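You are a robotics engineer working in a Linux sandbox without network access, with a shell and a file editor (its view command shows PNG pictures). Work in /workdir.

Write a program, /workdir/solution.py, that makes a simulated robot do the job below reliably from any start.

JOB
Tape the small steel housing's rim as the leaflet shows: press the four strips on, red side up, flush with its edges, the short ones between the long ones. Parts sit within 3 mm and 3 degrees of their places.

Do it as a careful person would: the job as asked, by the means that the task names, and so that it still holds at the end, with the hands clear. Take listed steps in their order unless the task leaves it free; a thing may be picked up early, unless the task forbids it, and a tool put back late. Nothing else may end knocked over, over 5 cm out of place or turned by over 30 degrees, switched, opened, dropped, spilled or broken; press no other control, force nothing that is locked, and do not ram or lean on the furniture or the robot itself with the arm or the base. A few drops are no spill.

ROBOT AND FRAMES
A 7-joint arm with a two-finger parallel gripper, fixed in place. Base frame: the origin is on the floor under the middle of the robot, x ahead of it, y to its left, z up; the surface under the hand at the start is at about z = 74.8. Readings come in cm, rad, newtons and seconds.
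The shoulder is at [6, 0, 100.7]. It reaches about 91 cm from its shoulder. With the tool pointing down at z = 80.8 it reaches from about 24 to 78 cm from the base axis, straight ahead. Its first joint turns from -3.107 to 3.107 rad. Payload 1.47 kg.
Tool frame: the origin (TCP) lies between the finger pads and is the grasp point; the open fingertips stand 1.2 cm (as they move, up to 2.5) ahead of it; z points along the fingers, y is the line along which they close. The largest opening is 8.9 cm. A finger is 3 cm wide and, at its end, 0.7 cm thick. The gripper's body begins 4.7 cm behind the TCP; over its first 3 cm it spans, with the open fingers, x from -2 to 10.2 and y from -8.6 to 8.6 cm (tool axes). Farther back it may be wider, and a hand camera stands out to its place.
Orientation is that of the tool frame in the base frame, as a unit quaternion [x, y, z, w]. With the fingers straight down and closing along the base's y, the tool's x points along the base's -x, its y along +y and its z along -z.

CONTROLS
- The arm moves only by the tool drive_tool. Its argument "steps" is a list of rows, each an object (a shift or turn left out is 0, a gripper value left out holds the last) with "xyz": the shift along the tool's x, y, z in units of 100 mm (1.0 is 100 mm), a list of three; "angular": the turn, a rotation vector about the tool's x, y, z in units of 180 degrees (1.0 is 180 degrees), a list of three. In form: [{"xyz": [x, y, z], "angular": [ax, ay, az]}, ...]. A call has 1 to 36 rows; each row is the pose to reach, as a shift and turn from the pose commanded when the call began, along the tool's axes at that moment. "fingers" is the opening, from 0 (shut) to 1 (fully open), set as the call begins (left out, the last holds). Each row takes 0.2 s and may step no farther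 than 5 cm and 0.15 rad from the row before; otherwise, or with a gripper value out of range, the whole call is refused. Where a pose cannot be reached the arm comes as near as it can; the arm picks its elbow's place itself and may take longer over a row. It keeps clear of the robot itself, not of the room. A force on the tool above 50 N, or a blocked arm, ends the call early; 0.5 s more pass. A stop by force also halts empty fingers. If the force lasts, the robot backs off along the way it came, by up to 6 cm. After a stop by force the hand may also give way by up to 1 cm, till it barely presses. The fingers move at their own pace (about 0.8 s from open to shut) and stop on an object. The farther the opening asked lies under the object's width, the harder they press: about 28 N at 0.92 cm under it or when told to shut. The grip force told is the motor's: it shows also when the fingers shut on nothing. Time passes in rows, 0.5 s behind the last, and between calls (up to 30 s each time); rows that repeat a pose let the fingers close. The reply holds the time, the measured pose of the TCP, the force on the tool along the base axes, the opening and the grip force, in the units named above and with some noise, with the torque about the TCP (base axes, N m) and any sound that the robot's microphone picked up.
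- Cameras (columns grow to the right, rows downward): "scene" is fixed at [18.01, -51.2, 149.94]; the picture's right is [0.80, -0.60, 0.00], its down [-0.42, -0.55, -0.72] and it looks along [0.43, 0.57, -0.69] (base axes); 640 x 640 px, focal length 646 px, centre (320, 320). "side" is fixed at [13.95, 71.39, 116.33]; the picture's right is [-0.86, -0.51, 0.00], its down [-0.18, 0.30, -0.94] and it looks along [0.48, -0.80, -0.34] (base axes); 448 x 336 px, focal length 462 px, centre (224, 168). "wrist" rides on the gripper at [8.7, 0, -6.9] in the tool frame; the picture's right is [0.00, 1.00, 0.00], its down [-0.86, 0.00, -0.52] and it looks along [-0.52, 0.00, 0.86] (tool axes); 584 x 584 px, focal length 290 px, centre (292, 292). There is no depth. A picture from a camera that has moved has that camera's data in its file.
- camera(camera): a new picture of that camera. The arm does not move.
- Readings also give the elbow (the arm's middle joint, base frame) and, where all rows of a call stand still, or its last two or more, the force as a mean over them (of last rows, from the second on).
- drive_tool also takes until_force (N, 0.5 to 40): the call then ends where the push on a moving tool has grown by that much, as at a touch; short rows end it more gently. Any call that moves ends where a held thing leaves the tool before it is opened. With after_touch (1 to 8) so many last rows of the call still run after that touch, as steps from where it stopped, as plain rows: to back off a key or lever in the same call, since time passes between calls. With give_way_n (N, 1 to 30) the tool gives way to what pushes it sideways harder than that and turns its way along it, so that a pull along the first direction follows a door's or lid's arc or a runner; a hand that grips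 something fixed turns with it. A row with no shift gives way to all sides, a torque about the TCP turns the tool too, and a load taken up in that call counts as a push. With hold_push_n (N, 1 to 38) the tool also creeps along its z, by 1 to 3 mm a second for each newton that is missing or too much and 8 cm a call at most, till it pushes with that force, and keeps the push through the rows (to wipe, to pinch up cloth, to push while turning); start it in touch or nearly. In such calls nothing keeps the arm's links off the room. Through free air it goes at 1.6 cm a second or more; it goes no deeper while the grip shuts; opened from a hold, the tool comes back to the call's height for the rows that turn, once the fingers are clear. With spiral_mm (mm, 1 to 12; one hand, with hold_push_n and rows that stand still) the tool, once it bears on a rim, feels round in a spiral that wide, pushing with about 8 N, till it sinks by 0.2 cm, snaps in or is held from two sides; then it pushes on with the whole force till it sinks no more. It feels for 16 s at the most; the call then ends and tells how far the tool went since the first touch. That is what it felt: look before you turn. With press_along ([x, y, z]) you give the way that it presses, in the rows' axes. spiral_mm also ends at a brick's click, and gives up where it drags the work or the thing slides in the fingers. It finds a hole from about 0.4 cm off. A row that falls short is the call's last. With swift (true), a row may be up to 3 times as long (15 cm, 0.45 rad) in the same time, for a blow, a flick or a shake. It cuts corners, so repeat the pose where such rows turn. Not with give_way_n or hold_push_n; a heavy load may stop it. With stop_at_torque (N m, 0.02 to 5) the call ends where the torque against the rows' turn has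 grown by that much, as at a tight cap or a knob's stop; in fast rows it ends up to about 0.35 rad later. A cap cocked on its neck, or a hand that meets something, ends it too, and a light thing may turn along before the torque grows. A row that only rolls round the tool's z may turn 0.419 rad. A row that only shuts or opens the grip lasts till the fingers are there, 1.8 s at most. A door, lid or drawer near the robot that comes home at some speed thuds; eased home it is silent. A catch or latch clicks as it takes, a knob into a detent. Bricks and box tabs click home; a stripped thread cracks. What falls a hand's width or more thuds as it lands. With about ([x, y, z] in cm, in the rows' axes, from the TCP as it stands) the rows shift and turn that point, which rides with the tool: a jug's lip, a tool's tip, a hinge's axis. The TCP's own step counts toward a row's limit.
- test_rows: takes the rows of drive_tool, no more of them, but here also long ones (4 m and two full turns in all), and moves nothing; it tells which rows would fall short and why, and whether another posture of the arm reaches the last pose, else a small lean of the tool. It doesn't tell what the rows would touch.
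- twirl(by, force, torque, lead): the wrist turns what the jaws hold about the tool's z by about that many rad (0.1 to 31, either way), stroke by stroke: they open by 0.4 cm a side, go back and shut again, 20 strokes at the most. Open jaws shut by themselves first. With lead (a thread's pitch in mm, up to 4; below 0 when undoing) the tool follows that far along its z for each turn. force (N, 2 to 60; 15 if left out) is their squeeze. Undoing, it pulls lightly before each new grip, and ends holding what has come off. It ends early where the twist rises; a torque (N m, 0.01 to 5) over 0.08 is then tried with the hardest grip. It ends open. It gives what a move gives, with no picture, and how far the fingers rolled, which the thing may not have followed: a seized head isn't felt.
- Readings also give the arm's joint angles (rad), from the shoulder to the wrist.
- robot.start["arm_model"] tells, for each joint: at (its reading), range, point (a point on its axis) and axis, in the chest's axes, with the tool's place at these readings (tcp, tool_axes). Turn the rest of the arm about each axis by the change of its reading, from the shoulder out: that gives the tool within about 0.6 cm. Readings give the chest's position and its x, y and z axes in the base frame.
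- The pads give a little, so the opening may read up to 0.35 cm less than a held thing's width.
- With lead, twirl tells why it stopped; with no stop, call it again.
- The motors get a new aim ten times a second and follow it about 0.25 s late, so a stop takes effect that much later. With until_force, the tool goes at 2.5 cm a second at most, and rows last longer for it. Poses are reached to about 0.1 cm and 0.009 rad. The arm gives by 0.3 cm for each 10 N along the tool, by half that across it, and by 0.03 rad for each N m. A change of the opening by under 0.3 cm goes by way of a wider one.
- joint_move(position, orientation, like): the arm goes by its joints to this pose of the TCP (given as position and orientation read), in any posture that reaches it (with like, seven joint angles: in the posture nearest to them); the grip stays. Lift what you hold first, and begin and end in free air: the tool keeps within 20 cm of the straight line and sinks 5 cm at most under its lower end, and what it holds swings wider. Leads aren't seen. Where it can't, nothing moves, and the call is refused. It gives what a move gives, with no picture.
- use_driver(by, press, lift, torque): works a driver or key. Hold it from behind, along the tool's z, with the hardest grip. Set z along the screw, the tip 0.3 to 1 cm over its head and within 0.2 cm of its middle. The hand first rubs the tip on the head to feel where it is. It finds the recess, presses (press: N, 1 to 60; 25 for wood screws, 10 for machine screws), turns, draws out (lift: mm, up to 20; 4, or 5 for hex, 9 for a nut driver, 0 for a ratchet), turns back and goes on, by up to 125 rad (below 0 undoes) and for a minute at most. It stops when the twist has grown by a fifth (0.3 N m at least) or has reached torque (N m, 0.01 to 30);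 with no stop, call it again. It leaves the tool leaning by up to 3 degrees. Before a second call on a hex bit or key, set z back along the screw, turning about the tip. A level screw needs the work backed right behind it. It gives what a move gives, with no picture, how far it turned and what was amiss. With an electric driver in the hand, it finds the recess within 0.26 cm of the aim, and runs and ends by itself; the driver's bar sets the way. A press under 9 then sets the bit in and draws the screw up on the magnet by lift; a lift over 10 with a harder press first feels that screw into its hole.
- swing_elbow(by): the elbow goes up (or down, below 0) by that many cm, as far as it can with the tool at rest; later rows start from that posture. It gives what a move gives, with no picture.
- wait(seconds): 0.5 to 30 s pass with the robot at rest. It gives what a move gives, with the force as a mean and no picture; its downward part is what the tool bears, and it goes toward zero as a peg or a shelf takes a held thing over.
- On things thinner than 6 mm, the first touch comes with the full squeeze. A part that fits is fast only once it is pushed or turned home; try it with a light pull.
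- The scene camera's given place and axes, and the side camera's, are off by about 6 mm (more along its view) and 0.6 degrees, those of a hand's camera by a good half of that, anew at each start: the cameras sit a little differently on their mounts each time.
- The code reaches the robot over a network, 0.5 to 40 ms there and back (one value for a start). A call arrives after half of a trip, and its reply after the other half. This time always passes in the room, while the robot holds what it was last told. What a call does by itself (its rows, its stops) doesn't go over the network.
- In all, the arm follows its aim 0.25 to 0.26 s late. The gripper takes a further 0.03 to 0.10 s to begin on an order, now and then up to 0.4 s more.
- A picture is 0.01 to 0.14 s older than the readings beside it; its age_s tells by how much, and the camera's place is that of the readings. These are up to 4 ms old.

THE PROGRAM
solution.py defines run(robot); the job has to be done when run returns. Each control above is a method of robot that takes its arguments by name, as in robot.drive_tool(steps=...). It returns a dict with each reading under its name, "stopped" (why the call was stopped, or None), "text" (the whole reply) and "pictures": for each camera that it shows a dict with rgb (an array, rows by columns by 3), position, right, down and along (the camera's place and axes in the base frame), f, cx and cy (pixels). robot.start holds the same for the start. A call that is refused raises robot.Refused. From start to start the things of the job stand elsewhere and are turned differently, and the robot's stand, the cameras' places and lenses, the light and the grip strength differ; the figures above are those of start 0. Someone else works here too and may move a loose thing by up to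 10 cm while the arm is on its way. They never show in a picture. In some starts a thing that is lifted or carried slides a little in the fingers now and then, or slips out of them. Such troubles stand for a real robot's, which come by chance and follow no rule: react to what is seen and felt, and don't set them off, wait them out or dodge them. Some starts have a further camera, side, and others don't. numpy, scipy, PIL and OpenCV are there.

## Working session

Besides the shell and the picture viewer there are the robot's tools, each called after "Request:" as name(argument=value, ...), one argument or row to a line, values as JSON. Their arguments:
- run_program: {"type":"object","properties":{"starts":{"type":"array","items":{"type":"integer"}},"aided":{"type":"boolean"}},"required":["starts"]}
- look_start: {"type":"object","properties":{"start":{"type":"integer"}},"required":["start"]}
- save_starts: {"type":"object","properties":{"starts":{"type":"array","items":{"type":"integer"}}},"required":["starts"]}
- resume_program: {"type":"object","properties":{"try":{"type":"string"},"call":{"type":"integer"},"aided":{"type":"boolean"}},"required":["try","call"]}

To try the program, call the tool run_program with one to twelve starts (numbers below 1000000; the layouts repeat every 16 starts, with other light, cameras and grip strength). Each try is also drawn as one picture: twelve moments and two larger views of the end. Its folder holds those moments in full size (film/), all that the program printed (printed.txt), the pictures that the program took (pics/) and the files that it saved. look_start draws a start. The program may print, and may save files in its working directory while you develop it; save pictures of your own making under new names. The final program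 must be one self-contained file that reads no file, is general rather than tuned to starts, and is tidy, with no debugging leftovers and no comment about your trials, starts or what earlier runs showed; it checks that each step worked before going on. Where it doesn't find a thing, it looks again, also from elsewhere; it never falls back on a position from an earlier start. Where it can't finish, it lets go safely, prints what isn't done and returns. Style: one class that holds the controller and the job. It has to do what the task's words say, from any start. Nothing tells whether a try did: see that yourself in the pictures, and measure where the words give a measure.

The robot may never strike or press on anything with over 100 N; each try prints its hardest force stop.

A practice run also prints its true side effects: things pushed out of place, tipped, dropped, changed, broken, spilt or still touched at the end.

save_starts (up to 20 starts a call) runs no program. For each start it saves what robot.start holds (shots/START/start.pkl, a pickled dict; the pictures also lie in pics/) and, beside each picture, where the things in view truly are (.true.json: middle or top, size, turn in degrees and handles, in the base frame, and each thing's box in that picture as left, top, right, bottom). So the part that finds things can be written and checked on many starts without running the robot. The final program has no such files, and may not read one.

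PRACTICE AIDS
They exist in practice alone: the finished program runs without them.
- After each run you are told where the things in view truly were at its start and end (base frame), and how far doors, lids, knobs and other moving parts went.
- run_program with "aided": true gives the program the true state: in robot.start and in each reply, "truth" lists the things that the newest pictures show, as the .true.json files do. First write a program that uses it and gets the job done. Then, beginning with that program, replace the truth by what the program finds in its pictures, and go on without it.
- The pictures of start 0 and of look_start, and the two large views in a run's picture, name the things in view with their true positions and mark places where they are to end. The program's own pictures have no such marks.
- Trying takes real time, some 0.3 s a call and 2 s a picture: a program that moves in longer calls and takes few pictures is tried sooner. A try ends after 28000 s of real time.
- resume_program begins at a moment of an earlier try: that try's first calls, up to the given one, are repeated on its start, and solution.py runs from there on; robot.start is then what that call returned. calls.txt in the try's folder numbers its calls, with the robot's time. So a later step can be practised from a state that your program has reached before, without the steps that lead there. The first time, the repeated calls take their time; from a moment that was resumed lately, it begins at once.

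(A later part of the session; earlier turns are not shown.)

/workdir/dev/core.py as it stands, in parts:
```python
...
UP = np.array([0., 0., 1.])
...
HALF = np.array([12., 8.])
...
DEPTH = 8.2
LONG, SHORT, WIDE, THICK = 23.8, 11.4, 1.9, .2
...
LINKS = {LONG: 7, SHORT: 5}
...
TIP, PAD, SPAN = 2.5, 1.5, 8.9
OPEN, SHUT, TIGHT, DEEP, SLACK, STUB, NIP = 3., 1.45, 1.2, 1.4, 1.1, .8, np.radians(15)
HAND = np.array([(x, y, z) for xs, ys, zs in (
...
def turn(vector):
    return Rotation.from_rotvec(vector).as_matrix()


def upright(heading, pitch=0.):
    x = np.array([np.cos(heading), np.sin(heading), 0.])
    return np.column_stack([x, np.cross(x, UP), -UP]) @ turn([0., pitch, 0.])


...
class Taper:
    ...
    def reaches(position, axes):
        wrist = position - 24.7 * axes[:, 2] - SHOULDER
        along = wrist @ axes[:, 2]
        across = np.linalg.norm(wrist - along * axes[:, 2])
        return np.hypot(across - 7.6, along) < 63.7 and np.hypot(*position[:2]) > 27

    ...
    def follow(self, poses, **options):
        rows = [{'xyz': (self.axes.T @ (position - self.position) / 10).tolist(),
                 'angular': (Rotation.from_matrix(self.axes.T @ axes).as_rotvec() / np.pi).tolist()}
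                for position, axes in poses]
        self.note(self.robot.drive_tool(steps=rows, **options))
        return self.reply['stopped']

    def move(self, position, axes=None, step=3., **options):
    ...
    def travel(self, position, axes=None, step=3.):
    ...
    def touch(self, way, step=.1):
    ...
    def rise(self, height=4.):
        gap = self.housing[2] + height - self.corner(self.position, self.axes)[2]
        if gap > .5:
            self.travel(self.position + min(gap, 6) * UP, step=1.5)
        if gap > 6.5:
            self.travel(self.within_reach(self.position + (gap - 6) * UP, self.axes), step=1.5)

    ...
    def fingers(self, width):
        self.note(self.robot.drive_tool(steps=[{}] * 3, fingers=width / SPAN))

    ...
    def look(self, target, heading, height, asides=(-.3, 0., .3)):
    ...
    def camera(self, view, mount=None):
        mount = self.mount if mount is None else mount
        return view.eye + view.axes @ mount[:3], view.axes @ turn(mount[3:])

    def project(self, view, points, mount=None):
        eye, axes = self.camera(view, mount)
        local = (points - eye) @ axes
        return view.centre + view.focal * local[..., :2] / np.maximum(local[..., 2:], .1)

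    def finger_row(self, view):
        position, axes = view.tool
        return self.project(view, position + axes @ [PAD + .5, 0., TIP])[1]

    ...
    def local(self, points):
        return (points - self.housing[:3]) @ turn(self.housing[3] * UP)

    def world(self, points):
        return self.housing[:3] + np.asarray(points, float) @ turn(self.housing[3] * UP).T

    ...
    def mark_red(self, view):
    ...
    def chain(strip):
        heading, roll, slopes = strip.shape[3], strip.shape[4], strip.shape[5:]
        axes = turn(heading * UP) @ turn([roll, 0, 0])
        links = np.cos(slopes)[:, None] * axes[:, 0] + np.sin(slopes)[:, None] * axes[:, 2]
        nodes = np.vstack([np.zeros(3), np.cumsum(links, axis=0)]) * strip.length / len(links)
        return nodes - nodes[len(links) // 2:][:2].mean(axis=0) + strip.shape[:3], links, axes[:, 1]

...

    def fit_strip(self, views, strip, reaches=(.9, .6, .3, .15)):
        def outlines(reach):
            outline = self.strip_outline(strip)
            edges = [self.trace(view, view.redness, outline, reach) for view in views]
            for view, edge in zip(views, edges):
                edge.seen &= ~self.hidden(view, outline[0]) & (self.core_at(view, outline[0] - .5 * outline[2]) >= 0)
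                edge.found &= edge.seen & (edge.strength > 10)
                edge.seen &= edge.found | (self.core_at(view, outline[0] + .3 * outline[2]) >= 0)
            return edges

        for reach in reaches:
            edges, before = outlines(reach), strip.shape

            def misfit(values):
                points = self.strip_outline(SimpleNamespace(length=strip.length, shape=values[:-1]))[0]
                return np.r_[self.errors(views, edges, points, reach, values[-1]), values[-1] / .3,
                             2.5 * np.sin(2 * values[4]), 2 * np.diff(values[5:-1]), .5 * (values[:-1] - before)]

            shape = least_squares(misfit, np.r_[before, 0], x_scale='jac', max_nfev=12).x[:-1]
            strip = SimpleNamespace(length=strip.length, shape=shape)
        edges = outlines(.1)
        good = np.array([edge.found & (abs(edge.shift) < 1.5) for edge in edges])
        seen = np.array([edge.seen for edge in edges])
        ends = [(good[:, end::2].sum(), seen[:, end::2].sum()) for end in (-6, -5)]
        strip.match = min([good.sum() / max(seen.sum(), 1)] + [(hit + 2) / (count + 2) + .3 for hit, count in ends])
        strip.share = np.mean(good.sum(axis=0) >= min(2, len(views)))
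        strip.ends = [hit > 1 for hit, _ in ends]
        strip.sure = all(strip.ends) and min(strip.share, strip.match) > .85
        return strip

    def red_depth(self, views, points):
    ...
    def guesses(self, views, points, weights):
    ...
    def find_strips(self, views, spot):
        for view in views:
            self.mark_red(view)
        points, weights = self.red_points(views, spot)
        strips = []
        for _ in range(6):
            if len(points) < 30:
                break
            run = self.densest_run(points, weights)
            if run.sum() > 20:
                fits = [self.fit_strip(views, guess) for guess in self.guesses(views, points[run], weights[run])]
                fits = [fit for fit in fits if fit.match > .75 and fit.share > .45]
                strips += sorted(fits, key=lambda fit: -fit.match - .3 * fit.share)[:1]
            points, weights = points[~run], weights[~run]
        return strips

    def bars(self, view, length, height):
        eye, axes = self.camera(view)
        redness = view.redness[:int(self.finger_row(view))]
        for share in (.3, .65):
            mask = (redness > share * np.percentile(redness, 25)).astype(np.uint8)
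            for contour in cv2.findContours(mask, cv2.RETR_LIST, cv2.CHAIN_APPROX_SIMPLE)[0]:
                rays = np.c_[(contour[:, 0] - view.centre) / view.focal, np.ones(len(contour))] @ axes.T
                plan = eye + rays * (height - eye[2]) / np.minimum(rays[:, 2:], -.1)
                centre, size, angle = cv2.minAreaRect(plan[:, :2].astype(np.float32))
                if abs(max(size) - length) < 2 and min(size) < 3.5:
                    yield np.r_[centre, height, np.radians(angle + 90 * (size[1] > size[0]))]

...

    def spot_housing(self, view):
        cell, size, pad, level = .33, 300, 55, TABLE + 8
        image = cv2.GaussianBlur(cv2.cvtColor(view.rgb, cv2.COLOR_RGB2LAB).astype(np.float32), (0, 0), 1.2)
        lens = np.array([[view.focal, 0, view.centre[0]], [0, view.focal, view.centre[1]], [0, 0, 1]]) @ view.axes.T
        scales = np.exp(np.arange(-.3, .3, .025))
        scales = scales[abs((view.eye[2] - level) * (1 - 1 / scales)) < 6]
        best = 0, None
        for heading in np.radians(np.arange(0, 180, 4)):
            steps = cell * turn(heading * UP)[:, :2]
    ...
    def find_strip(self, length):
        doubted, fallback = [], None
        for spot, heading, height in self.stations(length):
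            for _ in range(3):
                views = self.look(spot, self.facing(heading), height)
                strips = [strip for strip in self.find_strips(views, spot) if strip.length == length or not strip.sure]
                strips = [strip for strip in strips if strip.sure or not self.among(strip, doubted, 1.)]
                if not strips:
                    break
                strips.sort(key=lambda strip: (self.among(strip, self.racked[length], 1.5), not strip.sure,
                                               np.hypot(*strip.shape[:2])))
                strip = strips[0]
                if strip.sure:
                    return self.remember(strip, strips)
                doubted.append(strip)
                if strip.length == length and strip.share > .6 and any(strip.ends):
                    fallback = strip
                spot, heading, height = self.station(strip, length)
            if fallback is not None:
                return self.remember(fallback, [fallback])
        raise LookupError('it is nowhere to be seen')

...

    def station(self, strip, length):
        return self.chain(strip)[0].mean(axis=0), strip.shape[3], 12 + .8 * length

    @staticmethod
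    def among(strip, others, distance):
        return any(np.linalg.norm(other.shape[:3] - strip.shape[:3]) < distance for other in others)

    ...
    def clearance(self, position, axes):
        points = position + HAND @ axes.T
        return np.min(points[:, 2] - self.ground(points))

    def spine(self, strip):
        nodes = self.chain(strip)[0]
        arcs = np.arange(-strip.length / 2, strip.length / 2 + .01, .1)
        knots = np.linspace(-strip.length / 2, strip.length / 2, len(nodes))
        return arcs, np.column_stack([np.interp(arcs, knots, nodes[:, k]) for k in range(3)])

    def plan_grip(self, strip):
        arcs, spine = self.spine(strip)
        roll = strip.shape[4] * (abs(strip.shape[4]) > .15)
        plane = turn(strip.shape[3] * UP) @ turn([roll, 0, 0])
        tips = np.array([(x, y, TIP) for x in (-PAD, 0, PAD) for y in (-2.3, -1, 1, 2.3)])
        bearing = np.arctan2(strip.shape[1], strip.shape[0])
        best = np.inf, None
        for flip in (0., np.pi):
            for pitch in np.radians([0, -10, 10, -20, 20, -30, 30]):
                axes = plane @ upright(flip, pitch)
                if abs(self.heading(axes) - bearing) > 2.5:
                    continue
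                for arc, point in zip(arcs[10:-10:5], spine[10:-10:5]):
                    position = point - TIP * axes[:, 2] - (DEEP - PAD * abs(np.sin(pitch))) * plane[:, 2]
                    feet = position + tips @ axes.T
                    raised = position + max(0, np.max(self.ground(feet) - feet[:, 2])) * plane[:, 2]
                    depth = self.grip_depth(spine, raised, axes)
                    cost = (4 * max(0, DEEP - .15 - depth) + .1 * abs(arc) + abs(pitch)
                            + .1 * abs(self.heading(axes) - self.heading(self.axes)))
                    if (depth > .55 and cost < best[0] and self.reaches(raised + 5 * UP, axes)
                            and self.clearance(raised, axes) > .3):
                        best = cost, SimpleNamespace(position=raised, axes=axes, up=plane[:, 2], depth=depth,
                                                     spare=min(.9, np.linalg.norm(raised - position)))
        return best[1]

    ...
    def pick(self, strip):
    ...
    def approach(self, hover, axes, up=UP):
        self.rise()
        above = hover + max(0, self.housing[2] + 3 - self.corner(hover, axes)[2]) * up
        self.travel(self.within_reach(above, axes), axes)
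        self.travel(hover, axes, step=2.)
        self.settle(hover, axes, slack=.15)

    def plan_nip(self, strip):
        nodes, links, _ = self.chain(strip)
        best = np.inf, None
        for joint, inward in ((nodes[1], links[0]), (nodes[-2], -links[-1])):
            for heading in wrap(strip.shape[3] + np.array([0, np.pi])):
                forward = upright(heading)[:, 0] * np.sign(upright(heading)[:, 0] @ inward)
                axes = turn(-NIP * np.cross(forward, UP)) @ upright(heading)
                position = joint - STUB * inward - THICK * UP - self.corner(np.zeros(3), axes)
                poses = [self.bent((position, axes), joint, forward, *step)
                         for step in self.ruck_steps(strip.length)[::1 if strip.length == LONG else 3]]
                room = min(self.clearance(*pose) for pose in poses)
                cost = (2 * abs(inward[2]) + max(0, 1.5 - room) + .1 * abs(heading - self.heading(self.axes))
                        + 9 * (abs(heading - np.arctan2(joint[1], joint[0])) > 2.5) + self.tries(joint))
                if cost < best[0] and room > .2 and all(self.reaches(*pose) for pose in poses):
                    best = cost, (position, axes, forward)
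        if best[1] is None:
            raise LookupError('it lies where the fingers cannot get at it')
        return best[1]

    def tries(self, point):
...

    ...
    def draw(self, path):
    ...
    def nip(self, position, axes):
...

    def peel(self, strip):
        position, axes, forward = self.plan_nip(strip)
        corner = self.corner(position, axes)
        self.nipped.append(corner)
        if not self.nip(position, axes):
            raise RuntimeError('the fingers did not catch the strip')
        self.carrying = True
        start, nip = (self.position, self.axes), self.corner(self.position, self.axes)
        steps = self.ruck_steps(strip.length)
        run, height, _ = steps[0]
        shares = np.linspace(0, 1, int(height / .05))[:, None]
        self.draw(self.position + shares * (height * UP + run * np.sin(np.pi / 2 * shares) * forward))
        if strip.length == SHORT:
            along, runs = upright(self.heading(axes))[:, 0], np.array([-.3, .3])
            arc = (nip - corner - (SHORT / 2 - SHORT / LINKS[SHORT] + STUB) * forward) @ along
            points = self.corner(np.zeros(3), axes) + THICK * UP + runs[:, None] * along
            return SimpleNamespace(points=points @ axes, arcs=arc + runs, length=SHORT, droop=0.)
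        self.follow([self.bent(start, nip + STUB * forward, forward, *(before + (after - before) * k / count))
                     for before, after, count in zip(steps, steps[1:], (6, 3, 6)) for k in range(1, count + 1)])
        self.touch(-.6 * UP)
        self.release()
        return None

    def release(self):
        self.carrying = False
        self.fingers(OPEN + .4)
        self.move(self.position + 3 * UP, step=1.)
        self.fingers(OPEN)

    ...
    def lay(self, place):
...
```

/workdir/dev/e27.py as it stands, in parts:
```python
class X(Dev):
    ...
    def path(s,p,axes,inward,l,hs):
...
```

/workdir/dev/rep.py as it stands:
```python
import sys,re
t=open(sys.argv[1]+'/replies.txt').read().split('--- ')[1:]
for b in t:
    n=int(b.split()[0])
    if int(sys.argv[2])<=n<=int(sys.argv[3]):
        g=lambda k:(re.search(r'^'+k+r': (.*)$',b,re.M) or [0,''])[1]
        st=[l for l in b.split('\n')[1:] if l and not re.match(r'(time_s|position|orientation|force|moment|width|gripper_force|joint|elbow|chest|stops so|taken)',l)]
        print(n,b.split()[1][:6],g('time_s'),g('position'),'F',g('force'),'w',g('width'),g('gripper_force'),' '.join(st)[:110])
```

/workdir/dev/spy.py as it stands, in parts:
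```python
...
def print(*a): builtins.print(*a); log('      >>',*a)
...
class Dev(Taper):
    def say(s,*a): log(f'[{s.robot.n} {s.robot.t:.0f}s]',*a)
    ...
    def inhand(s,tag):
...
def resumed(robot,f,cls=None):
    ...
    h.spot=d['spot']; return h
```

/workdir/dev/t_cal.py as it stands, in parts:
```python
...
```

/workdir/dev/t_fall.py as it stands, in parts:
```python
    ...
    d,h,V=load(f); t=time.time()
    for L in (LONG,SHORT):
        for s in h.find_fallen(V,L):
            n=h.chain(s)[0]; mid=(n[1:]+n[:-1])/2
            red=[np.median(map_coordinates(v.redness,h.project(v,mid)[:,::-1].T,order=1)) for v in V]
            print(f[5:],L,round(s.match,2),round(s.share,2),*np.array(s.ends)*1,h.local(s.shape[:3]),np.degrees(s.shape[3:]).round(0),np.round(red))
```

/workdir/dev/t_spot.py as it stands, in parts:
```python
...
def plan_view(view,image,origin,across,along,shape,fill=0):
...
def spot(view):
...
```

View /tmp/a.png

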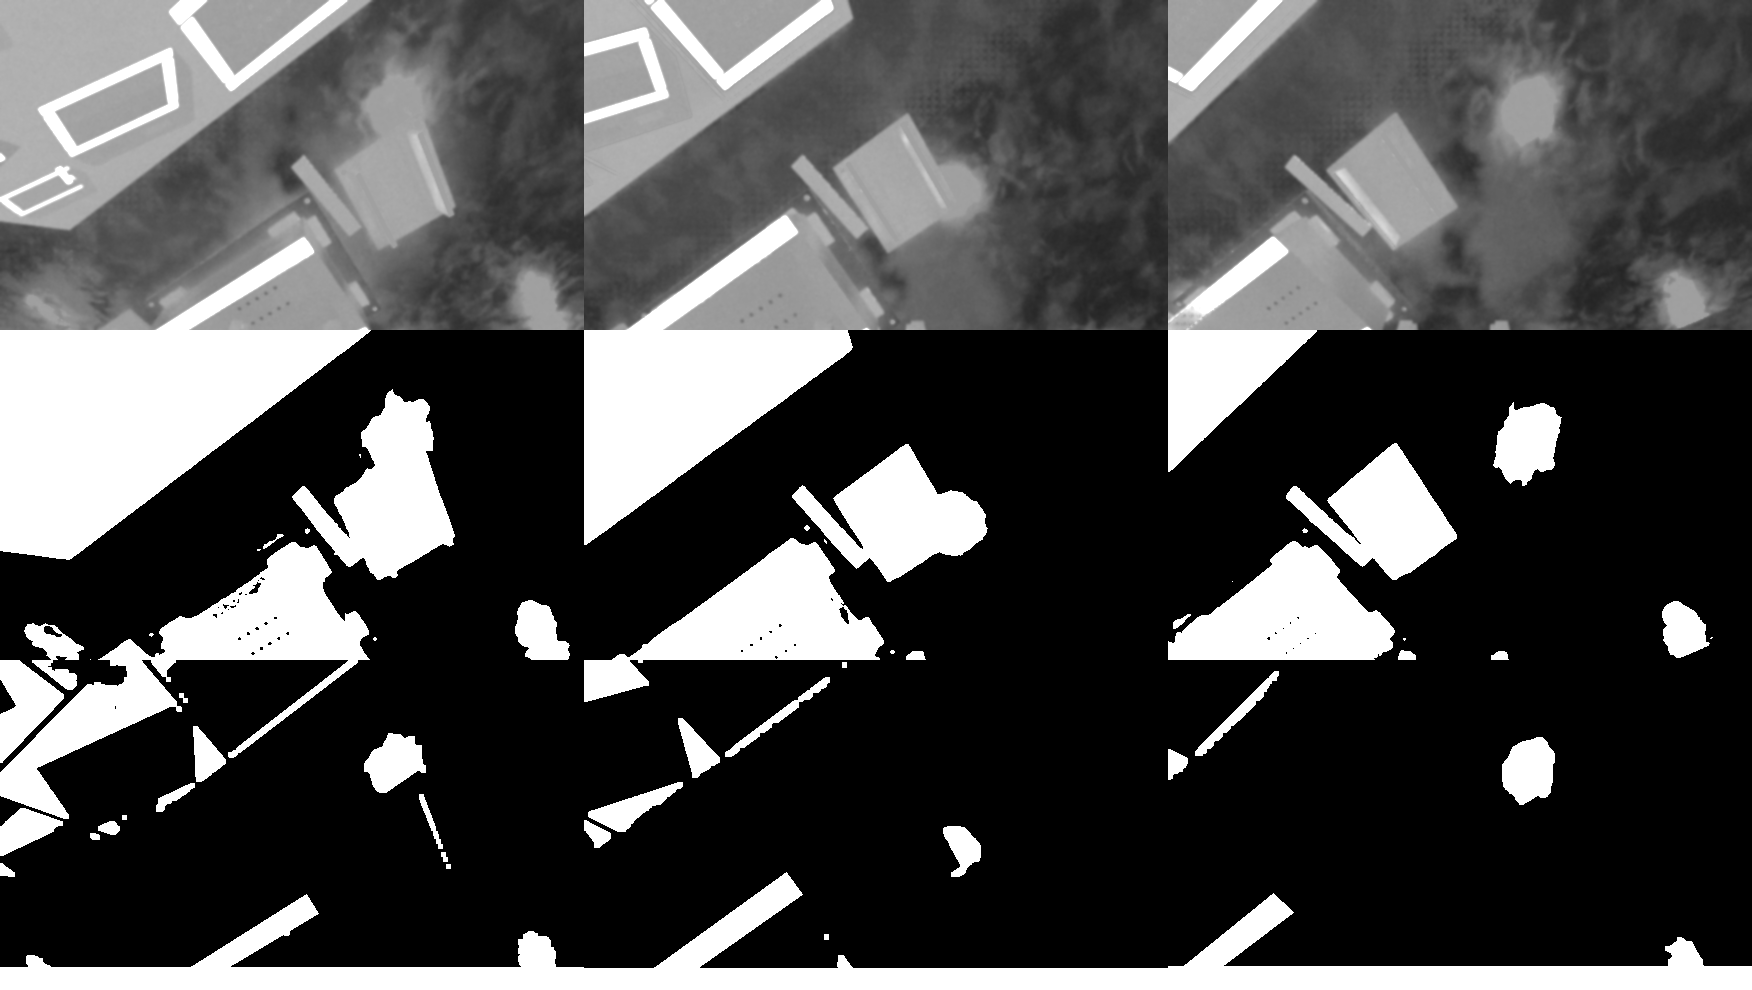

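```bash
cd /workdir && python - <<'E'
s=open('dev/core.py').read()
a=s.index("    def bars(self, view, length, height):"); b=s.index("    def spot_housing(self, view):")
s=s[:a]+'''    def plan_view(self, view, image, centre, heading, cell, size):
        eye, axes = self.camera(view)
        lens = np.array([[view.focal, 0, view.centre[0]], [0, view.focal, view.centre[1]], [0, 0, 1]]) @ axes.T
        steps = cell * turn(heading * UP)[:, :2]
        grid = np.c_[steps, centre - steps @ [size / 2, size / 2]]
        return grid, cv2.warpPerspective(image, lens @ (grid - np.outer(eye, [0, 0, 1])), (size, size),
                                         flags=cv2.INTER_LINEAR | cv2.WARP_INVERSE_MAP, borderValue=(np.nan,) * 3)

    def bars(self, views, spot, length):
        cell, size, centre = .25, 220, np.r_[spot[:2], self.housing[2] - DEPTH + .6]
        bars = []
        for heading in np.radians(np.arange(0, 180, 3)):
            ridge = 0
            for view in views:
                grid, plan = self.plan_view(view, view.redness[:int(self.finger_row(view))], centre, heading, cell, size)
                crest = cv2.dilate(plan, np.ones((3, 1))) - np.maximum(np.roll(plan, 6, 0), np.roll(plan, -6, 0))
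                ridge += np.clip(np.nan_to_num(crest) / 15, 0, 1) / len(views)
            score = 2 * cv2.blur(ridge, (int(length / cell), 3)) - cv2.blur(ridge, (int((length + 6) / cell), 3)) * (1 + 6 / length)
            score = score + cv2.blur(ridge, (int(length / cell), 3)) * 0
            for _ in range(2):
                row, column = np.unravel_index(score.argmax(), score.shape)
                bars.append((score[row, column], np.r_[grid @ [column, row, 1], heading]))
                score[max(0, row - 8):row + 9] = 0
        best = []
        for score, bar in sorted(bars, key=lambda bar: -bar[0]):
            if score > .4 and all(np.linalg.norm(bar[:2] - other[:2]) > 3 for _, other in best):
                best.append((score, bar))
        return best[:3]

    def find_fallen(self, views, spot, length):
        fits = []
        for score, bar in self.bars(views, spot, length):
            for roll, height in ((0., THICK), (np.pi / 2, WIDE / 2)):
                bar[2] = self.housing[2] - DEPTH + height
                fit = self.fit_strip(views, SimpleNamespace(length=length, shape=np.r_[bar, roll, np.zeros(LINKS[length])]))
                fit.score = score
                fits.append(fit)
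        return fits

'''+s[b:]
open('dev/core.py','w').write(s)
s=open('dev/t_fall.py').read()
a=s.index("    for L in (LONG")
s=s[:a]+'''    L=SHORT if len(h.taped)>=2 and '046' in f else LONG
    print(f[5:],h.local(d['spot']))
    for s in h.find_fallen(V,d['spot'],L):
        if s.match<.7: continue
        n=h.chain(s)[0]; mid=(n[1:]+n[:-1])/2
        red=[np.median(map_coordinates(v.redness,h.project(v,mid)[:,::-1].T,order=1)) for v in V]
        print('   ',round(s.score,2),round(s.match,2),round(s.share,2),*np.array(s.ends)*1,h.local(s.shape[:3]),np.degrees(s.shape[3:]).round(0),np.round(red))
    print('    t',round(time.time()-t,1))
'''
open('dev/t_fall.py','w').write(s)
E
python dev/t_fall.py runs/046_start7/f_2{63,69,75,81,87,93,99}.pkl runs/046_start7/f_3{05,11}.pkl runs/050_start7/f_{051,126,132,138,144,150,156}.pkl
```

```text
046_start7/f_263.pkl [20.84  5.92 -6.  ]
    t 3.0
046_start7/f_269.pkl [23.21  7.48 -4.03]
    0.72 0.72 0.76 1 1 [15.68  7.9  -8.  ] [ 8.  7.  0.  2. -1.  1.  1.] [6. 6. 6.]
    0.72 0.72 0.76 1 1 [15.68  7.9  -8.  ] [ 8.  7.  0.  2. -1.  1.  1.] [6. 6. 6.]
    t 3.3
046_start7/f_275.pkl [27.  2. -4.]
    0.91 0.73 0.87 1 1 [15.64  7.89 -8.07] [ 8.  6.  2. -1. -2.  3.  2.] [6. 7. 5.]
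    t 4.1
046_start7/f_281.pkl [-27.   2.  -4.]
    t 0.6
046_start7/f_287.pkl [ -0. -18.  -4.]
    t 0.9
046_start7/f_293.pkl [ 0.  0. -4.]
    t 0.5
046_start7/f_299.pkl [ 25. -20.  -4.]
    0.5 0.74 0.78 1 1 [15.62  7.87 -8.09] [188.  -4.  -0.  -3.   0.   1.  -4.] [6. 6. 6.]
    0.5 0.74 0.78 1 1 [15.62  7.88 -8.1 ] [188. 175.   0.   3.  -1.  -1.   5.] [6. 6. 6.]
    t 3.0
046_start7/f_305.pkl [-25. -20.  -4.]
    t 0.4
046_start7/f_311.pkl [27.  2. -4.]
    t 1.8
050_start7/f_051.pkl [-31.93 -10.    -6.  ]
    0.93 0.94 1.0 1 1 [-31.28 -17.68  -7.11] [85. 89.  8.  8.  7.  7.  8.  8.  7.] [32. 52. 75.]
    0.93 0.94 1.0 1 1 [-31.29 -17.68  -7.1 ] [98. 90. 21. 21. 21. 21. 21. 21. 20.] [32. 51. 75.]
    0.6 1.0 0.92 1 1 [-28.11   7.59  -7.07] [ 91.  -0. -27. -34. -34.  -7.  18.  39.  30.] [181. 178. 176.]
    t 2.8
050_start7/f_126.pkl [-29.77   1.44  -4.54]
    0.89 1.0 1.0 1 1 [-31.28 -17.85  -7.26] [83. 87.  5.  6.  5.  5.  6.  5.  6.] [70. 78. 84.]
    0.89 1.0 1.0 1 1 [-31.28 -17.85  -7.26] [83. 87.  6.  6.  5.  5.  6.  6.  6.] [70. 78. 84.]
    t 3.6
050_start7/f_132.pkl [-28.23   7.44  -4.54]
    0.59 0.97 0.84 1 0 [-31.08 -18.1   -7.61] [79. 86.  2.  1.  1.  1.  2.  1.  1.] [ 0. 83. 79.]
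    t 1.3
050_start7/f_138.pkl [-27.   2.  -4.]
    0.64 1.0 0.89 1 1 [-31.23 -17.89  -7.25] [75. 87. -2. -2. -3. -3. -2. -2. -2.] [75. 82.  0.]
    t 1.4
050_start7/f_144.pkl [27.  2. -4.]
    t 4.2
050_start7/f_150.pkl [  0. -18.  -4.]
    t 0.7
050_start7/f_156.pkl [ 0.  0. -4.]
    0.42 0.82 0.15 0 1 [24.94 21.44 -4.39] [ 76.  17. -14. -14. -14. -14. -10. -11. -10.] [165.  70.  49.]
    0.42 0.96 0.19 0 1 [24.7  21.69 -4.77] [ 45.  83. -31. -32. -34. -38. -40. -39. -39.] [175. 167. 119.]
    t 2.5
```

```bash
cd /workdir && python - <<'E'
s=open('dev/core.py').read()
a=s.index("    def plan_view(self"); b=s.index("    def spot_housing(self, view):")
s=s[:a]+'''    def plan_view(self, view, image, centre, heading, cell, size):
        eye, axes = self.camera(view)
        lens = np.array([[view.focal, 0, view.centre[0]], [0, view.focal, view.centre[1]], [0, 0, 1]]) @ axes.T
        steps = cell * turn(heading * UP)[:, :2]
        grid = np.c_[steps, centre - steps @ [size / 2, size / 2]]
        return grid, cv2.warpPerspective(image, lens @ (grid - np.outer(eye, [0, 0, 1])), (size, size),
                                         flags=cv2.INTER_LINEAR | cv2.WARP_INVERSE_MAP, borderValue=(np.nan,) * 3)

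    def bars(self, views, spot, length):
        cell, centre = .25, np.r_[spot[:2], self.housing[2] - DEPTH + .6]
        peaks, bars = [], []
        for heading in np.radians(np.arange(0, 180, 3)):
            ridge = 0
            for view in views:
                grid, plan = self.plan_view(view, view.redness[:int(self.finger_row(view))], centre, heading, cell, 220)
                crest = cv2.dilate(plan, np.ones((3, 1))) - np.maximum(np.roll(plan, 6, 0), np.roll(plan, -6, 0))
                ridge += np.clip(np.nan_to_num(crest) / 15, 0, 1) / len(views)
            within, beyond = (cv2.blur(ridge, (int(run / cell), 3)) * run / length for run in (length, length + 6))
            score = 2 * within - beyond
            for _ in range(3):
                row, column = np.unravel_index(score.argmax(), score.shape)
                peaks.append((score[row, column], np.r_[grid @ [column, row, 1], heading]))
                score[max(0, row - 8):row + 9] = 0
        for score, bar in sorted(peaks, key=lambda peak: -peak[0]):
            if score > .4 and all(np.linalg.norm(bar[:2] - other[:2]) > 3 for other in bars):
                bars.append(bar)
        return bars[:4]

    def find_fallen(self, views, spot, length):
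        strips = []
        for bar in self.bars(views, spot, length):
            fits = [self.fit_strip(views, SimpleNamespace(length=length, shape=np.r_[bar, roll, np.zeros(LINKS[length])]),
                                   contrast=5.) for roll in (0., np.pi / 2)]
            strips += self.best_of([fit for fit in fits if fit.face[2] < .4
                                    and self.local(self.chain(fit)[0])[:, 2].max() < 2.5 - DEPTH])
        return strips

    @staticmethod
    def best_of(fits):
        fits = [fit for fit in fits if fit.match > .75 and fit.share > .45]
        return sorted(fits, key=lambda fit: -fit.match - .3 * fit.share)[:1]

    def red_face(self, views, strip):
        nodes, links, side = self.chain(strip)
        normal = np.cross(links.mean(axis=0), side)
        normal /= np.linalg.norm(normal)
        facing = np.array([normal @ (view.eye - strip.shape[:3]) for view in views])
        sign = np.sign(facing[abs(facing).argmax()])
        redness = [np.median(map_coordinates(view.redness, self.project(view, nodes[1:-1])[:, ::-1].T, order=1))
                   for view, seen in zip(views, sign * facing) if seen > .6 * abs(facing).max()]
        return sign * normal * (1 if max(redness) > 35 else -1)

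'''+s[b:]
s=s.replace("def fit_strip(self, views, strip, reaches=(.9, .6, .3, .15)):","def fit_strip(self, views, strip, reaches=(.9, .6, .3, .15), contrast=10.):")
s=s.replace("(edge.strength > 10)","(edge.strength > contrast)")
s=s.replace("""        strip.sure = all(strip.ends) and min(strip.share, strip.match) > .85
""","""        strip.sure = all(strip.ends) and min(strip.share, strip.match) > .85
        strip.face = self.red_face(views, strip)
""")
s=s.replace("""                fits = [self.fit_strip(views, guess) for guess in self.guesses(views, points[run], weights[run])]
                fits = [fit for fit in fits if fit.match > .75 and fit.share > .45]
                strips += sorted(fits, key=lambda fit: -fit.match - .3 * fit.share)[:1]
""","""                guesses = self.guesses(views, points[run], weights[run])
                strips += self.best_of([self.fit_strip(views, guess) for guess in guesses])
""")
open('dev/core.py','w').write(s)
s=open('dev/t_fall.py').read()
a=s.index("    L=SHORT")
s=s[:a]+'''    for L in (LONG,SHORT):
      for s in h.find_fallen(V,d['spot'],L):
        print(f[5:],h.local(d['spot']).round(),L,round(s.match,2),round(s.share,2),*np.array(s.ends)*1,s.sure,h.local(s.shape[:3]),np.degrees(s.shape[3:6]).round(0),s.face@turn(h.housing[3]*UP))
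'''
open('dev/t_fall.py','w').write(s)
E
time python dev/t_fall.py runs/046_start7/f_*.pkl runs/050_start7/f_*.pkl
```

```text
046_start7/f_263.pkl [21.  6. -6.] 11.4 0.99 1.0 1 1 True [15.63  7.92 -7.99] [9. 6. 3.] [-0.1  -0.02 -0.99]
046_start7/f_269.pkl [23.  7. -4.] 11.4 0.9 1.0 1 1 True [15.67  7.9  -8.01] [ 8.  7. -1.] [-0.12 -0.01 -0.99]
046_start7/f_275.pkl [27.  2. -4.] 11.4 0.98 0.98 1 1 True [15.63  7.9  -8.08] [8. 6. 3.] [-0.11 -0.   -0.99]
046_start7/f_299.pkl [ 25. -20.  -4.] 11.4 0.86 0.93 1 1 True [15.62  7.87 -8.1 ] [188.  -4.   0.] [-0.07  0.01 -1.  ]
046_start7/f_311.pkl [27.  2. -4.] 11.4 0.94 1.0 1 1 True [15.59  7.91 -8.19] [ 8.  6. -2.] [-0.11 -0.01 -0.99]
050_start7/f_051.pkl [-32. -10.  -6.] 23.8 0.98 1.0 1 1 True [-31.29 -17.68  -7.11] [108.  89.  31.] [0.22 0.98 0.01]
050_start7/f_051.pkl [-32. -10.  -6.] 11.4 0.75 0.96 1 1 False [-37.32 -16.31  -7.08] [76. 90. -1.] [0.22 0.98 0.  ]
050_start7/f_126.pkl [-30.   1.  -5.] 23.8 1.0 1.0 1 1 True [-31.28 -17.85  -7.26] [83. 87.  5.] [0.22 0.97 0.05]
050_start7/f_132.pkl [-28.   7.  -5.] 23.8 0.97 0.84 1 0 False [-31.08 -18.11  -7.61] [79. 86.  2.] [0.22 0.97 0.07]
050_start7/f_138.pkl [-27.   2.  -4.] 23.8 1.0 0.89 1 1 True [-31.24 -17.89  -7.24] [74. 87. -4.] [0.22 0.97 0.05]
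050_start7/f_162.pkl [-25. -20.  -4.] 11.4 0.75 0.78 1 0 False [-35.43 -16.83  -6.96] [89. 88. 13.] [-0.22 -0.97 -0.04]
050_start7/f_186.pkl [  0. -18.  -4.] 11.4 0.9 0.76 1 0 False [-25.32 -19.22  -7.19] [97. 87. 21.] [0.23 0.97 0.06]
050_start7/f_204.pkl [-25. -20.  -4.] 23.8 0.99 1.0 1 1 True [-31.39 -17.92  -7.44] [93. 88. 16.] [0.22 0.97 0.03]
real	4m1.299s
user	3m59.725s
sys	0m0.417s
```

```bash
cd /workdir && python - <<'E'
s=open('dev/core.py').read()
s=s.replace("""                strips = [strip for strip in strips if strip.sure or not self.among(strip, doubted, 1.)]
                if not strips:
                    break
""","""                strips = [strip for strip in strips if strip.sure or not self.among(strip, doubted, 1.)]
                strips = strips or self.find_fallen(views, spot, length)
                if not strips:
                    break
""")
s=s.replace("""    def station(self, strip, length):
        return self.chain(strip)[0].mean(axis=0), strip.shape[3], 12 + .8 * length
""","""    def station(self, strip, length):
        nodes = self.chain(strip)[0]
        return nodes.mean(axis=0), np.arctan2(*(nodes[-1] - nodes[0])[1::-1]), 12 + .8 * length
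""")
s=s.replace("""        arcs, spine = self.spine(strip)
        self.floor = -DEPTH + (.8 if self.local(spine)[:, 2].min() > .6 - DEPTH else .05)
        for _ in range(4):
""","""        arcs, spine = self.spine(strip)
        self.floor = -DEPTH + (.8 if self.local(spine)[:, 2].min() > .6 - DEPTH else .05)
        if strip.face[2] < .4:
            return self.topple(strip) if strip.face[2] > -.4 else self.turn_over(strip)
        for _ in range(4):
""")
s=s.replace("""                        + 9 * (abs(heading - np.arctan2(joint[1], joint[0])) > 2.5) + self.tries(joint))
""","""                        + 9 * (abs(heading - np.arctan2(joint[1], joint[0])) > 2.5) + self.tries(joint))
                if strip.face[2] < 0 < axes[:, 0] @ forward:
                    continue
""")
s=s.replace("""    def release(self):
""","""    def topple(self, strip):
        middle, heading, _ = self.station(strip, strip.length)
        axes = upright(self.facing(heading))
        red = axes[:, 1] * np.sign(axes[:, 1] @ strip.face)
        for side in (red, -red):
            start = middle + 2.2 * side + (TIP + .25) * UP
            if self.clearance(start + .3 * UP, axes) > 0 and self.reaches(start, axes):
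                self.fingers(.5)
                self.approach(start + 2 * UP, axes)
                self.touch(-2 * UP, step=.15)
                self.move(self.position - 3.4 * side, step=.15, until_force=3.)
                return self.release()
        raise LookupError('it stands on edge where the fingers cannot get at it')

    def turn_over(self, strip):
        self.take_end(strip)
        free = strip.length * (1 - 1 / LINKS[strip.length]) + STUB
        heading = self.facing(self.housing[3])
        axes, way = upright(heading, TILT), -upright(heading)[:, 0]
        middle = self.world([0., -HALF[1] - 12, -DEPTH])
        foot = middle - strip.length / 2 * way - self.corner(np.zeros(3), axes)
        self.rise(free + 1)
        self.travel(np.r_[foot[:2], self.position[2]], upright(heading), step=2.)
        self.travel(foot + (free + 2) * UP, axes, step=1.5)
        self.hints[strip.length][-1] = middle, heading, 12 + .8 * strip.length
        self.follow([(foot + (free - 4.5) * share * way + (free - (free - 5) * share ** 1.3) * UP, axes)
                     for share in np.linspace(0, 1, 24)], until_force=8.)
        return self.release()

    def release(self):
""")
s=s.replace("""    def peel(self, strip):
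        position, axes, forward = self.plan_nip(strip)
        corner = self.corner(position, axes)
        self.nipped.append(corner)
        if not self.nip(position, axes):
            raise RuntimeError('the fingers did not catch the strip')
        self.carrying = True
""","""    def take_end(self, strip):
        position, axes, forward = self.plan_nip(strip)
        self.nipped.append(self.corner(position, axes))
        if not self.nip(position, axes):
            raise RuntimeError('the fingers did not catch the strip')
        self.carrying = True
        return axes, forward

    def peel(self, strip):
        axes, forward = self.take_end(strip)
        corner = self.nipped[-1]
""")
s=s.replace("OPEN, SHUT, TIGHT, DEEP, SLACK, STUB, NIP = 3., 1.45, 1.2, 1.4, 1.1, .8, np.radians(15)","OPEN, SHUT, TIGHT, DEEP, SLACK, STUB, NIP, TILT = 3., 1.45, 1.2, 1.4, 1.1, .8, np.radians(15), np.radians(72)")
open('dev/core.py','w').write(s)
E
python - <<'E'
import sys; sys.path.insert(0,'/workdir/dev')
from core import *
print(upright(0,TILT).round(2))
E
cd /workdir; cat runs/050_start7/log.txt | head -12; sed -n 40,46p runs/050_start7/calls.txt;  sed -n 250,258p runs/046_start7/calls.txt
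```

```text
[[ 0.31  0.    0.95]
 [ 0.   -1.    0.  ]
 [ 0.95  0.   -0.31]]
[27 43s] housing [57.32 -9.67 82.18] -89.97 [ 0.11  0.09 -0.39]
[33 50s] find at [-27.   2.  -4.] [(23.8, 1.0, 1.0), (23.8, 0.98, 1.0)]
[33 50s] strip [-29.87   1.59  -7.04] [ 90.  -0. -32. -37. -19.   7.  33.  34.  25.]
[38 63s] picked arcs [0.6 3.9] depth [0.38 1.68] head 90.0 1.89 9.8
   !! 41 70.5 stopped in row 10: the held thing left the tool; the commanded pose is [41.3, 22.24, 97.34]
      >> near long strip: the strip slipped out of the fingers; trying again
[41 70s] DROP at [-31.91 -16.    15.16] holding False
[42 70s]      long  [-31.38 -17.8   -7.18] -102.0 90 [74.0, 75.9]
[51 80s] find at [-31.93 -10.    -6.  ] [(23.8, 1.0, 0.92)]
[51 80s] strip [-28.11   7.59  -7.07] [ 91.  -0. -27. -34. -34.  -7.  18.  39.  30.]
[56 92s] picked arcs [-3.9 -0.6] depth [1.71 0.35] head 90.0 1.85 9.9
[66 113s]   settled 3 [0.02 0.02 0.06] [ 0.08 -0.08 -0.03]
40 67.5 s drive_tool
41 70.5 s drive_tool
42 70.6 s camera
43 72.2 s drive_tool
44 73.7 s drive_tool
45 75.0 s drive_tool
46 76.2 s drive_tool
250 375.6 s drive_tool
251 377.0 s drive_tool
252 377.0 s camera
253 379.5 s drive_tool
254 379.5 s camera
255 380.9 s drive_tool
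256 382.4 s drive_tool
257 383.8 s drive_tool
258 385.5 s drive_tool
```

```bash
cd /workdir && cat > dev/x1.py <<'E'

def run(robot):
    h=resumed(robot,'050_start7/f_051.pkl'); h.fingers(OPEN)
    V=h.look(h.spot,h.heading(h.axes),34.)
    for v in V: h.mark_red(v)
    s=h.find_fallen(V,h.spot,LONG)[0]; h.say(s.shape,s.face)
    s.face=-s.face   # force the wrong way, so that the turn-over is practised too
    h.hints[LONG].append(h.station(s,LONG))
    h.pick(s); h.inhand('after topple')
    st=h.station(s,LONG); V=h.look(st[0],h.facing(st[1]),st[2])
    for v in V: h.mark_red(v)
    s=h.find_fallen(V,st[0],LONG)[0]; h.say(s.shape,s.face,s.match,s.share)
    h.pick(s); h.inhand('after turn')
    h.lay(h.places[0])
E
cat dev/core.py dev/spy.py dev/x1.py > solution.py
```

```text
(no output)
```

Request:
resume_program(
  try="050_start7",
  call=42,
  aided=true,
)

```text
start 7: the program crashed; ended at 77 s after 7 calls; force stops 0; side effects: none; picture: runs/051_start7/film.png
truly, at the start (base frame, cm): long foam tape strip middle [58.9, 20.1, 77.7], turned -90.0 degrees; long foam tape strip middle [64.9, 18.5, 77.7], turned -90.0 degrees; short foam tape strip middle [58.8, -32.5, 78.1], turned -91.0 degrees; short foam tape strip middle [64.8, -32.9, 78.1], turned -88.0 degrees; small steel housing middle [57.3, -9.7, 78.7], turned -90.0 degrees; taping leaflet middle [89.0, -17.2, 87.3], turned -93.0 degrees
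truly, at the end (base frame, cm): long foam tape strip middle [42.6, 23.2, 74.2], turned -85.0 degrees; long foam tape strip middle [64.9, 18.5, 77.7], turned -90.0 degrees; short foam tape strip middle [58.8, -32.5, 78.1], turned -91.0 degrees; short foam tape strip middle [64.8, -32.9, 78.1], turned -88.0 degrees; small steel housing middle [57.3, -9.7, 78.7], turned -90.0 degrees
Traceback (most recent call last):
  File "solution.py", line 1094, in run
    s=h.find_fallen(V,h.spot,LONG)[0]; h.say(s.shape,s.face)
      ~~~~~~~~~~~~~~~~~~~~~~~~~~~~^^^
IndexError: list index out of range
```

```bash
cd /workdir && cat > dev/x1.py <<'E'

def run(robot):
    h=resumed(robot,'050_start7/f_051.pkl'); h.fingers(OPEN)
    V=h.look(h.spot,h.heading(h.axes),34.)
    s=min(h.find_strips(V,h.spot),key=lambda s:s.shape[0]); h.say(s.shape,s.face)
    s.face=-s.face
    h.hints[LONG].append(h.station(s,LONG))
    take=h.take_end
    def slow(strip):
        r=take(strip); h.draw(h.position+np.linspace(0,1,420)[:,None]*(21*UP+9*r[1])); return r
    h.take_end=slow
    h.pick(s); h.take_end=take; h.inhand('after turn 1'); h.robot.camera(camera='scene')
    st=h.hints[LONG][-1]; V=h.look(st[0],h.facing(st[1]),st[2])
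    for v in V: h.mark_red(v)
    s=h.find_fallen(V,st[0],LONG)[0]; h.say(s.shape,s.face,s.match,s.share)
    h.pick(s); h.inhand('after turn 2'); h.robot.camera(camera='scene')
E
cat dev/core.py dev/spy.py dev/x1.py > solution.py
```

```text
(no output)
```

Request:
resume_program(
  try="050_start7",
  call=42,
  aided=true,
)

```text
start 7: the program ran to its end; ended at 255 s after 58 calls; force stops 0; side effects: none; picture: runs/052_start7/film.png
truly, at the start (base frame, cm): long foam tape strip middle [58.9, 20.1, 77.7], turned -90.0 degrees; long foam tape strip middle [64.9, 18.5, 77.7], turned -90.0 degrees; short foam tape strip middle [58.8, -32.5, 78.1], turned -91.0 degrees; short foam tape strip middle [64.8, -32.9, 78.1], turned -88.0 degrees; small steel housing middle [57.3, -9.7, 78.7], turned -90.0 degrees; taping leaflet middle [89.0, -17.2, 87.3], turned -93.0 degrees
truly, at the end (base frame, cm): long foam tape strip middle [37.3, -8.6, 74.2], turned -90.0 degrees; long foam tape strip middle [64.9, 18.5, 77.7], turned -90.0 degrees; short foam tape strip middle [58.8, -32.5, 78.1], turned -91.0 degrees; short foam tape strip middle [64.8, -32.9, 78.1], turned -88.0 degrees; small steel housing middle [57.3, -9.7, 78.7], turned -90.0 degrees
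```

```bash
cd /workdir && cat runs/052_start7/log.txt && ls runs/052_start7/pics | tail -30
```

```text
[7 77s] find at [-31.93 -10.    -6.  ] [(23.8, 1.0, 0.95), (23.8, 1.0, 1.0), (23.8, 1.0, 0.95)]
[7 77s] [42.63 23.18 74.1   1.66 -0.03 -0.05  0.02  0.02 -0.01 -0.01 -0.02  0.06] [-0.03 -0.01  1.  ]
[13 91s]   nip True 1.89 [-42.14 -15.5   -8.14] [-0.4, 0.2, -0.4]
[34 206s]   hand after turn 1 rel [ 0.1   7.23 -7.64] 89.0 180 [-7.74 -7.54] 2.96 0.1
[42 214s] [37.32 -9.05 74.02  1.56 -0.02 -0.02 -0.   -0.    0.    0.01 -0.01  0.  ] [ 0.02 -0.   -1.  ] 0.9774011299435028 1.0
[48 230s]   nip True 1.89 [ -9.88 -19.86  -8.15] [0.3, 0.1, -0.5]
[57 255s]   hand after turn 2 rel [-0.09  7.86 -7.55] -90.0 1 [-7.75 -7.35] 2.99 0.1
054_scene.json
054_scene.png
057_wrist.json
057_wrist.png
059_wrist.json
059_wrist.png
062_wrist.json
062_wrist.png
102_wrist.json
102_wrist.png
103_scene.json
103_scene.png
106_wrist.json
106_wrist.png
108_wrist.json
108_wrist.png
110_wrist.json
110_wrist.png
128_wrist.json
128_wrist.png
129_scene.json
129_scene.png
```

View /workdir/runs/052_start7/film.png

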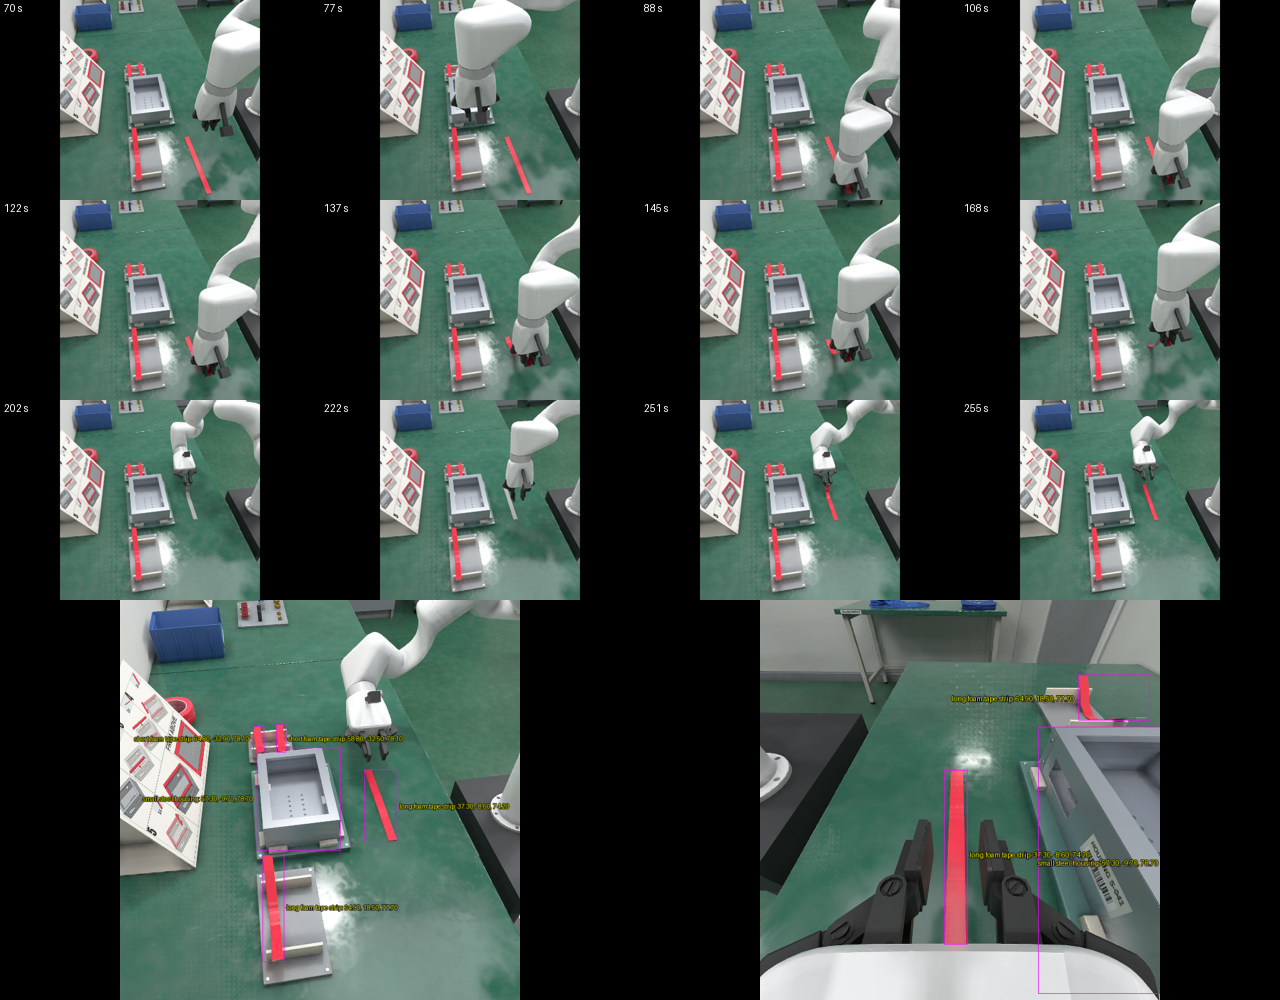

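```bash
cd /workdir && cat > dev/x2.py <<'E'

def run(robot):
    h=resumed(robot,'050_start7/f_051.pkl'); h.fingers(OPEN)
    s=h.find_strip(SHORT); h.pick(s); h.rise(4)
    h.travel(h.world([22,-18,7])); h.travel(h.world([22,-18,-DEPTH+TIP+1]),upright(h.heading(h.axes)+.4)); h.release()
    h.hints[SHORT].append((h.world([22,-18,-8]),h.heading(h.axes),22.))
    V=h.look(*h.hints[SHORT][-1])
    s=min(h.find_strips(V,h.hints[SHORT][-1][0]),key=lambda s:s.shape[0]); h.say(s.shape,s.face)
    s.face=-s.face
    take=h.take_end
    def slow(strip):
        r=take(strip); h.draw(h.position+np.linspace(0,1,140)[:,None]*(7*UP+2*r[1])); return r
    h.take_end=slow
    h.pick(s); h.take_end=take; h.inhand('after turn 1'); h.robot.camera(camera='scene')
    h.lay(h.places[2])
E
cat dev/core.py dev/spy.py dev/x2.py > solution.py
```

```text
(no output)
```

Request:
resume_program(
  try="050_start7",
  call=42,
  aided=true,
)

```text
start 7: the program crashed; ended at 99 s after 15 calls; force stops 0; side effects: none; picture: runs/053_start7/film.png
truly, at the start (base frame, cm): long foam tape strip middle [58.9, 20.1, 77.7], turned -90.0 degrees; long foam tape strip middle [64.9, 18.5, 77.7], turned -90.0 degrees; short foam tape strip middle [58.8, -32.5, 78.1], turned -91.0 degrees; short foam tape strip middle [64.8, -32.9, 78.1], turned -88.0 degrees; small steel housing middle [57.3, -9.7, 78.7], turned -90.0 degrees; taping leaflet middle [89.0, -17.2, 87.3], turned -93.0 degrees
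truly, at the end (base frame, cm): long foam tape strip middle [42.6, 23.2, 74.2], turned -85.0 degrees; long foam tape strip middle [64.9, 18.5, 77.7], turned -90.0 degrees; short foam tape strip middle [39.5, -31.8, 74.1], turned -69.0 degrees; short foam tape strip middle [64.8, -32.9, 78.1], turned -88.0 degrees; small steel housing middle [57.3, -9.7, 78.7], turned -90.0 degrees
Traceback (most recent call last):
  File "solution.py", line 1093, in run
    h.travel(h.world([22,-18,7])); h.travel(h.world([22,-18,-DEPTH+TIP+1]),upright(h.heading(h.axes)+.4)); h.release()
                                   ~~~~~~~~^^^^^^^^^^^^^^^^^^^^^^^^^^^^^^^^^^^^^^^^^^^^^^^^^^^^^^^^^^^^^^
  File "solution.py", line 107, in travel
    raise RuntimeError('the strip slipped out of the fingers')
RuntimeError: the strip slipped out of the fingers
```

```bash
cd /workdir && cat runs/053_start7/log.txt | cut -c1-200
```

```text
[7 80s] find at [27.  2. -4.] [(11.4, 1.0, 1.0), (11.4, 1.0, 1.0)]
[7 80s] strip [22.8   1.49 -4.05] [89.  1. -2. -1.  0.  0. -0.]
[11 91s] picked arcs [-1.6  1.3] depth [1.46 1.47] head 89.0 1.87 10.9
```

```bash
cd /workdir && tail -3 runs/053_start7/calls.txt; python dev/rep.py runs/053_start7 11 15; python - <<'E'
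s=open('/workdir/dev/x2.py').read()
a=s.index("    s=h.find_strip(SHORT)"); b=s.index("    h.hints[SHORT].append")
open('/workdir/dev/x2.py','w').write(s[:a]+"    h.release()\n"+s[b:])
E
cat dev/core.py dev/spy.py dev/x2.py > solution.py
```

```text
55 94.4 s drive_tool
56 96.5 s drive_tool
57 98.6 s drive_tool
11 drive_ 91.3 [58.99, -32.57, 79.17] F [-0.2, -0.8, -0.3] w 1.87 10.9 mean force: [0.0, -0.24, 0.05]
12 drive_ 93.0 [58.91, -32.64, 85.13] F [-0.3, 0.6, 0.2] w 1.87 10.2 
13 drive_ 94.4 [58.71, -32.6, 88.75] F [-0.2, 0.0, -0.3] w 1.87 10.2 
14 drive_ 96.5 [39.42, -31.61, 89.08] F [-0.1, 0.4, 0.0] w 1.87 9.9 
15 drive_ 98.6 [39.48, -31.61, 77.6] F [0.1, -0.5, -0.1] w 1.49 0.2 
```

Request:
resume_program(
  try="053_start7",
  call=57,
  aided=true,
)

```text
start 7: the program ran to its end; ended at 233 s after 66 calls; force stops 0; side effects: none; picture: runs/054_start7/film.png
truly, at the start (base frame, cm): long foam tape strip middle [58.9, 20.1, 77.7], turned -90.0 degrees; long foam tape strip middle [64.9, 18.5, 77.7], turned -90.0 degrees; short foam tape strip middle [58.8, -32.5, 78.1], turned -91.0 degrees; short foam tape strip middle [64.8, -32.9, 78.1], turned -88.0 degrees; small steel housing middle [57.3, -9.7, 78.7], turned -90.0 degrees; taping leaflet middle [89.0, -17.2, 87.3], turned -93.0 degrees
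truly, at the end (base frame, cm): long foam tape strip middle [42.6, 23.2, 74.2], turned -85.0 degrees; long foam tape strip middle [64.9, 18.5, 77.7], turned -90.0 degrees; short foam tape strip middle [57.3, 1.3, 82.3], turned 180.0 degrees; short foam tape strip middle [64.8, -32.9, 78.1], turned -88.0 degrees; small steel housing middle [57.3, -9.7, 78.7], turned -90.0 degrees; taping leaflet middle [89.0, -17.2, 87.3], turned -93.0 degrees
```

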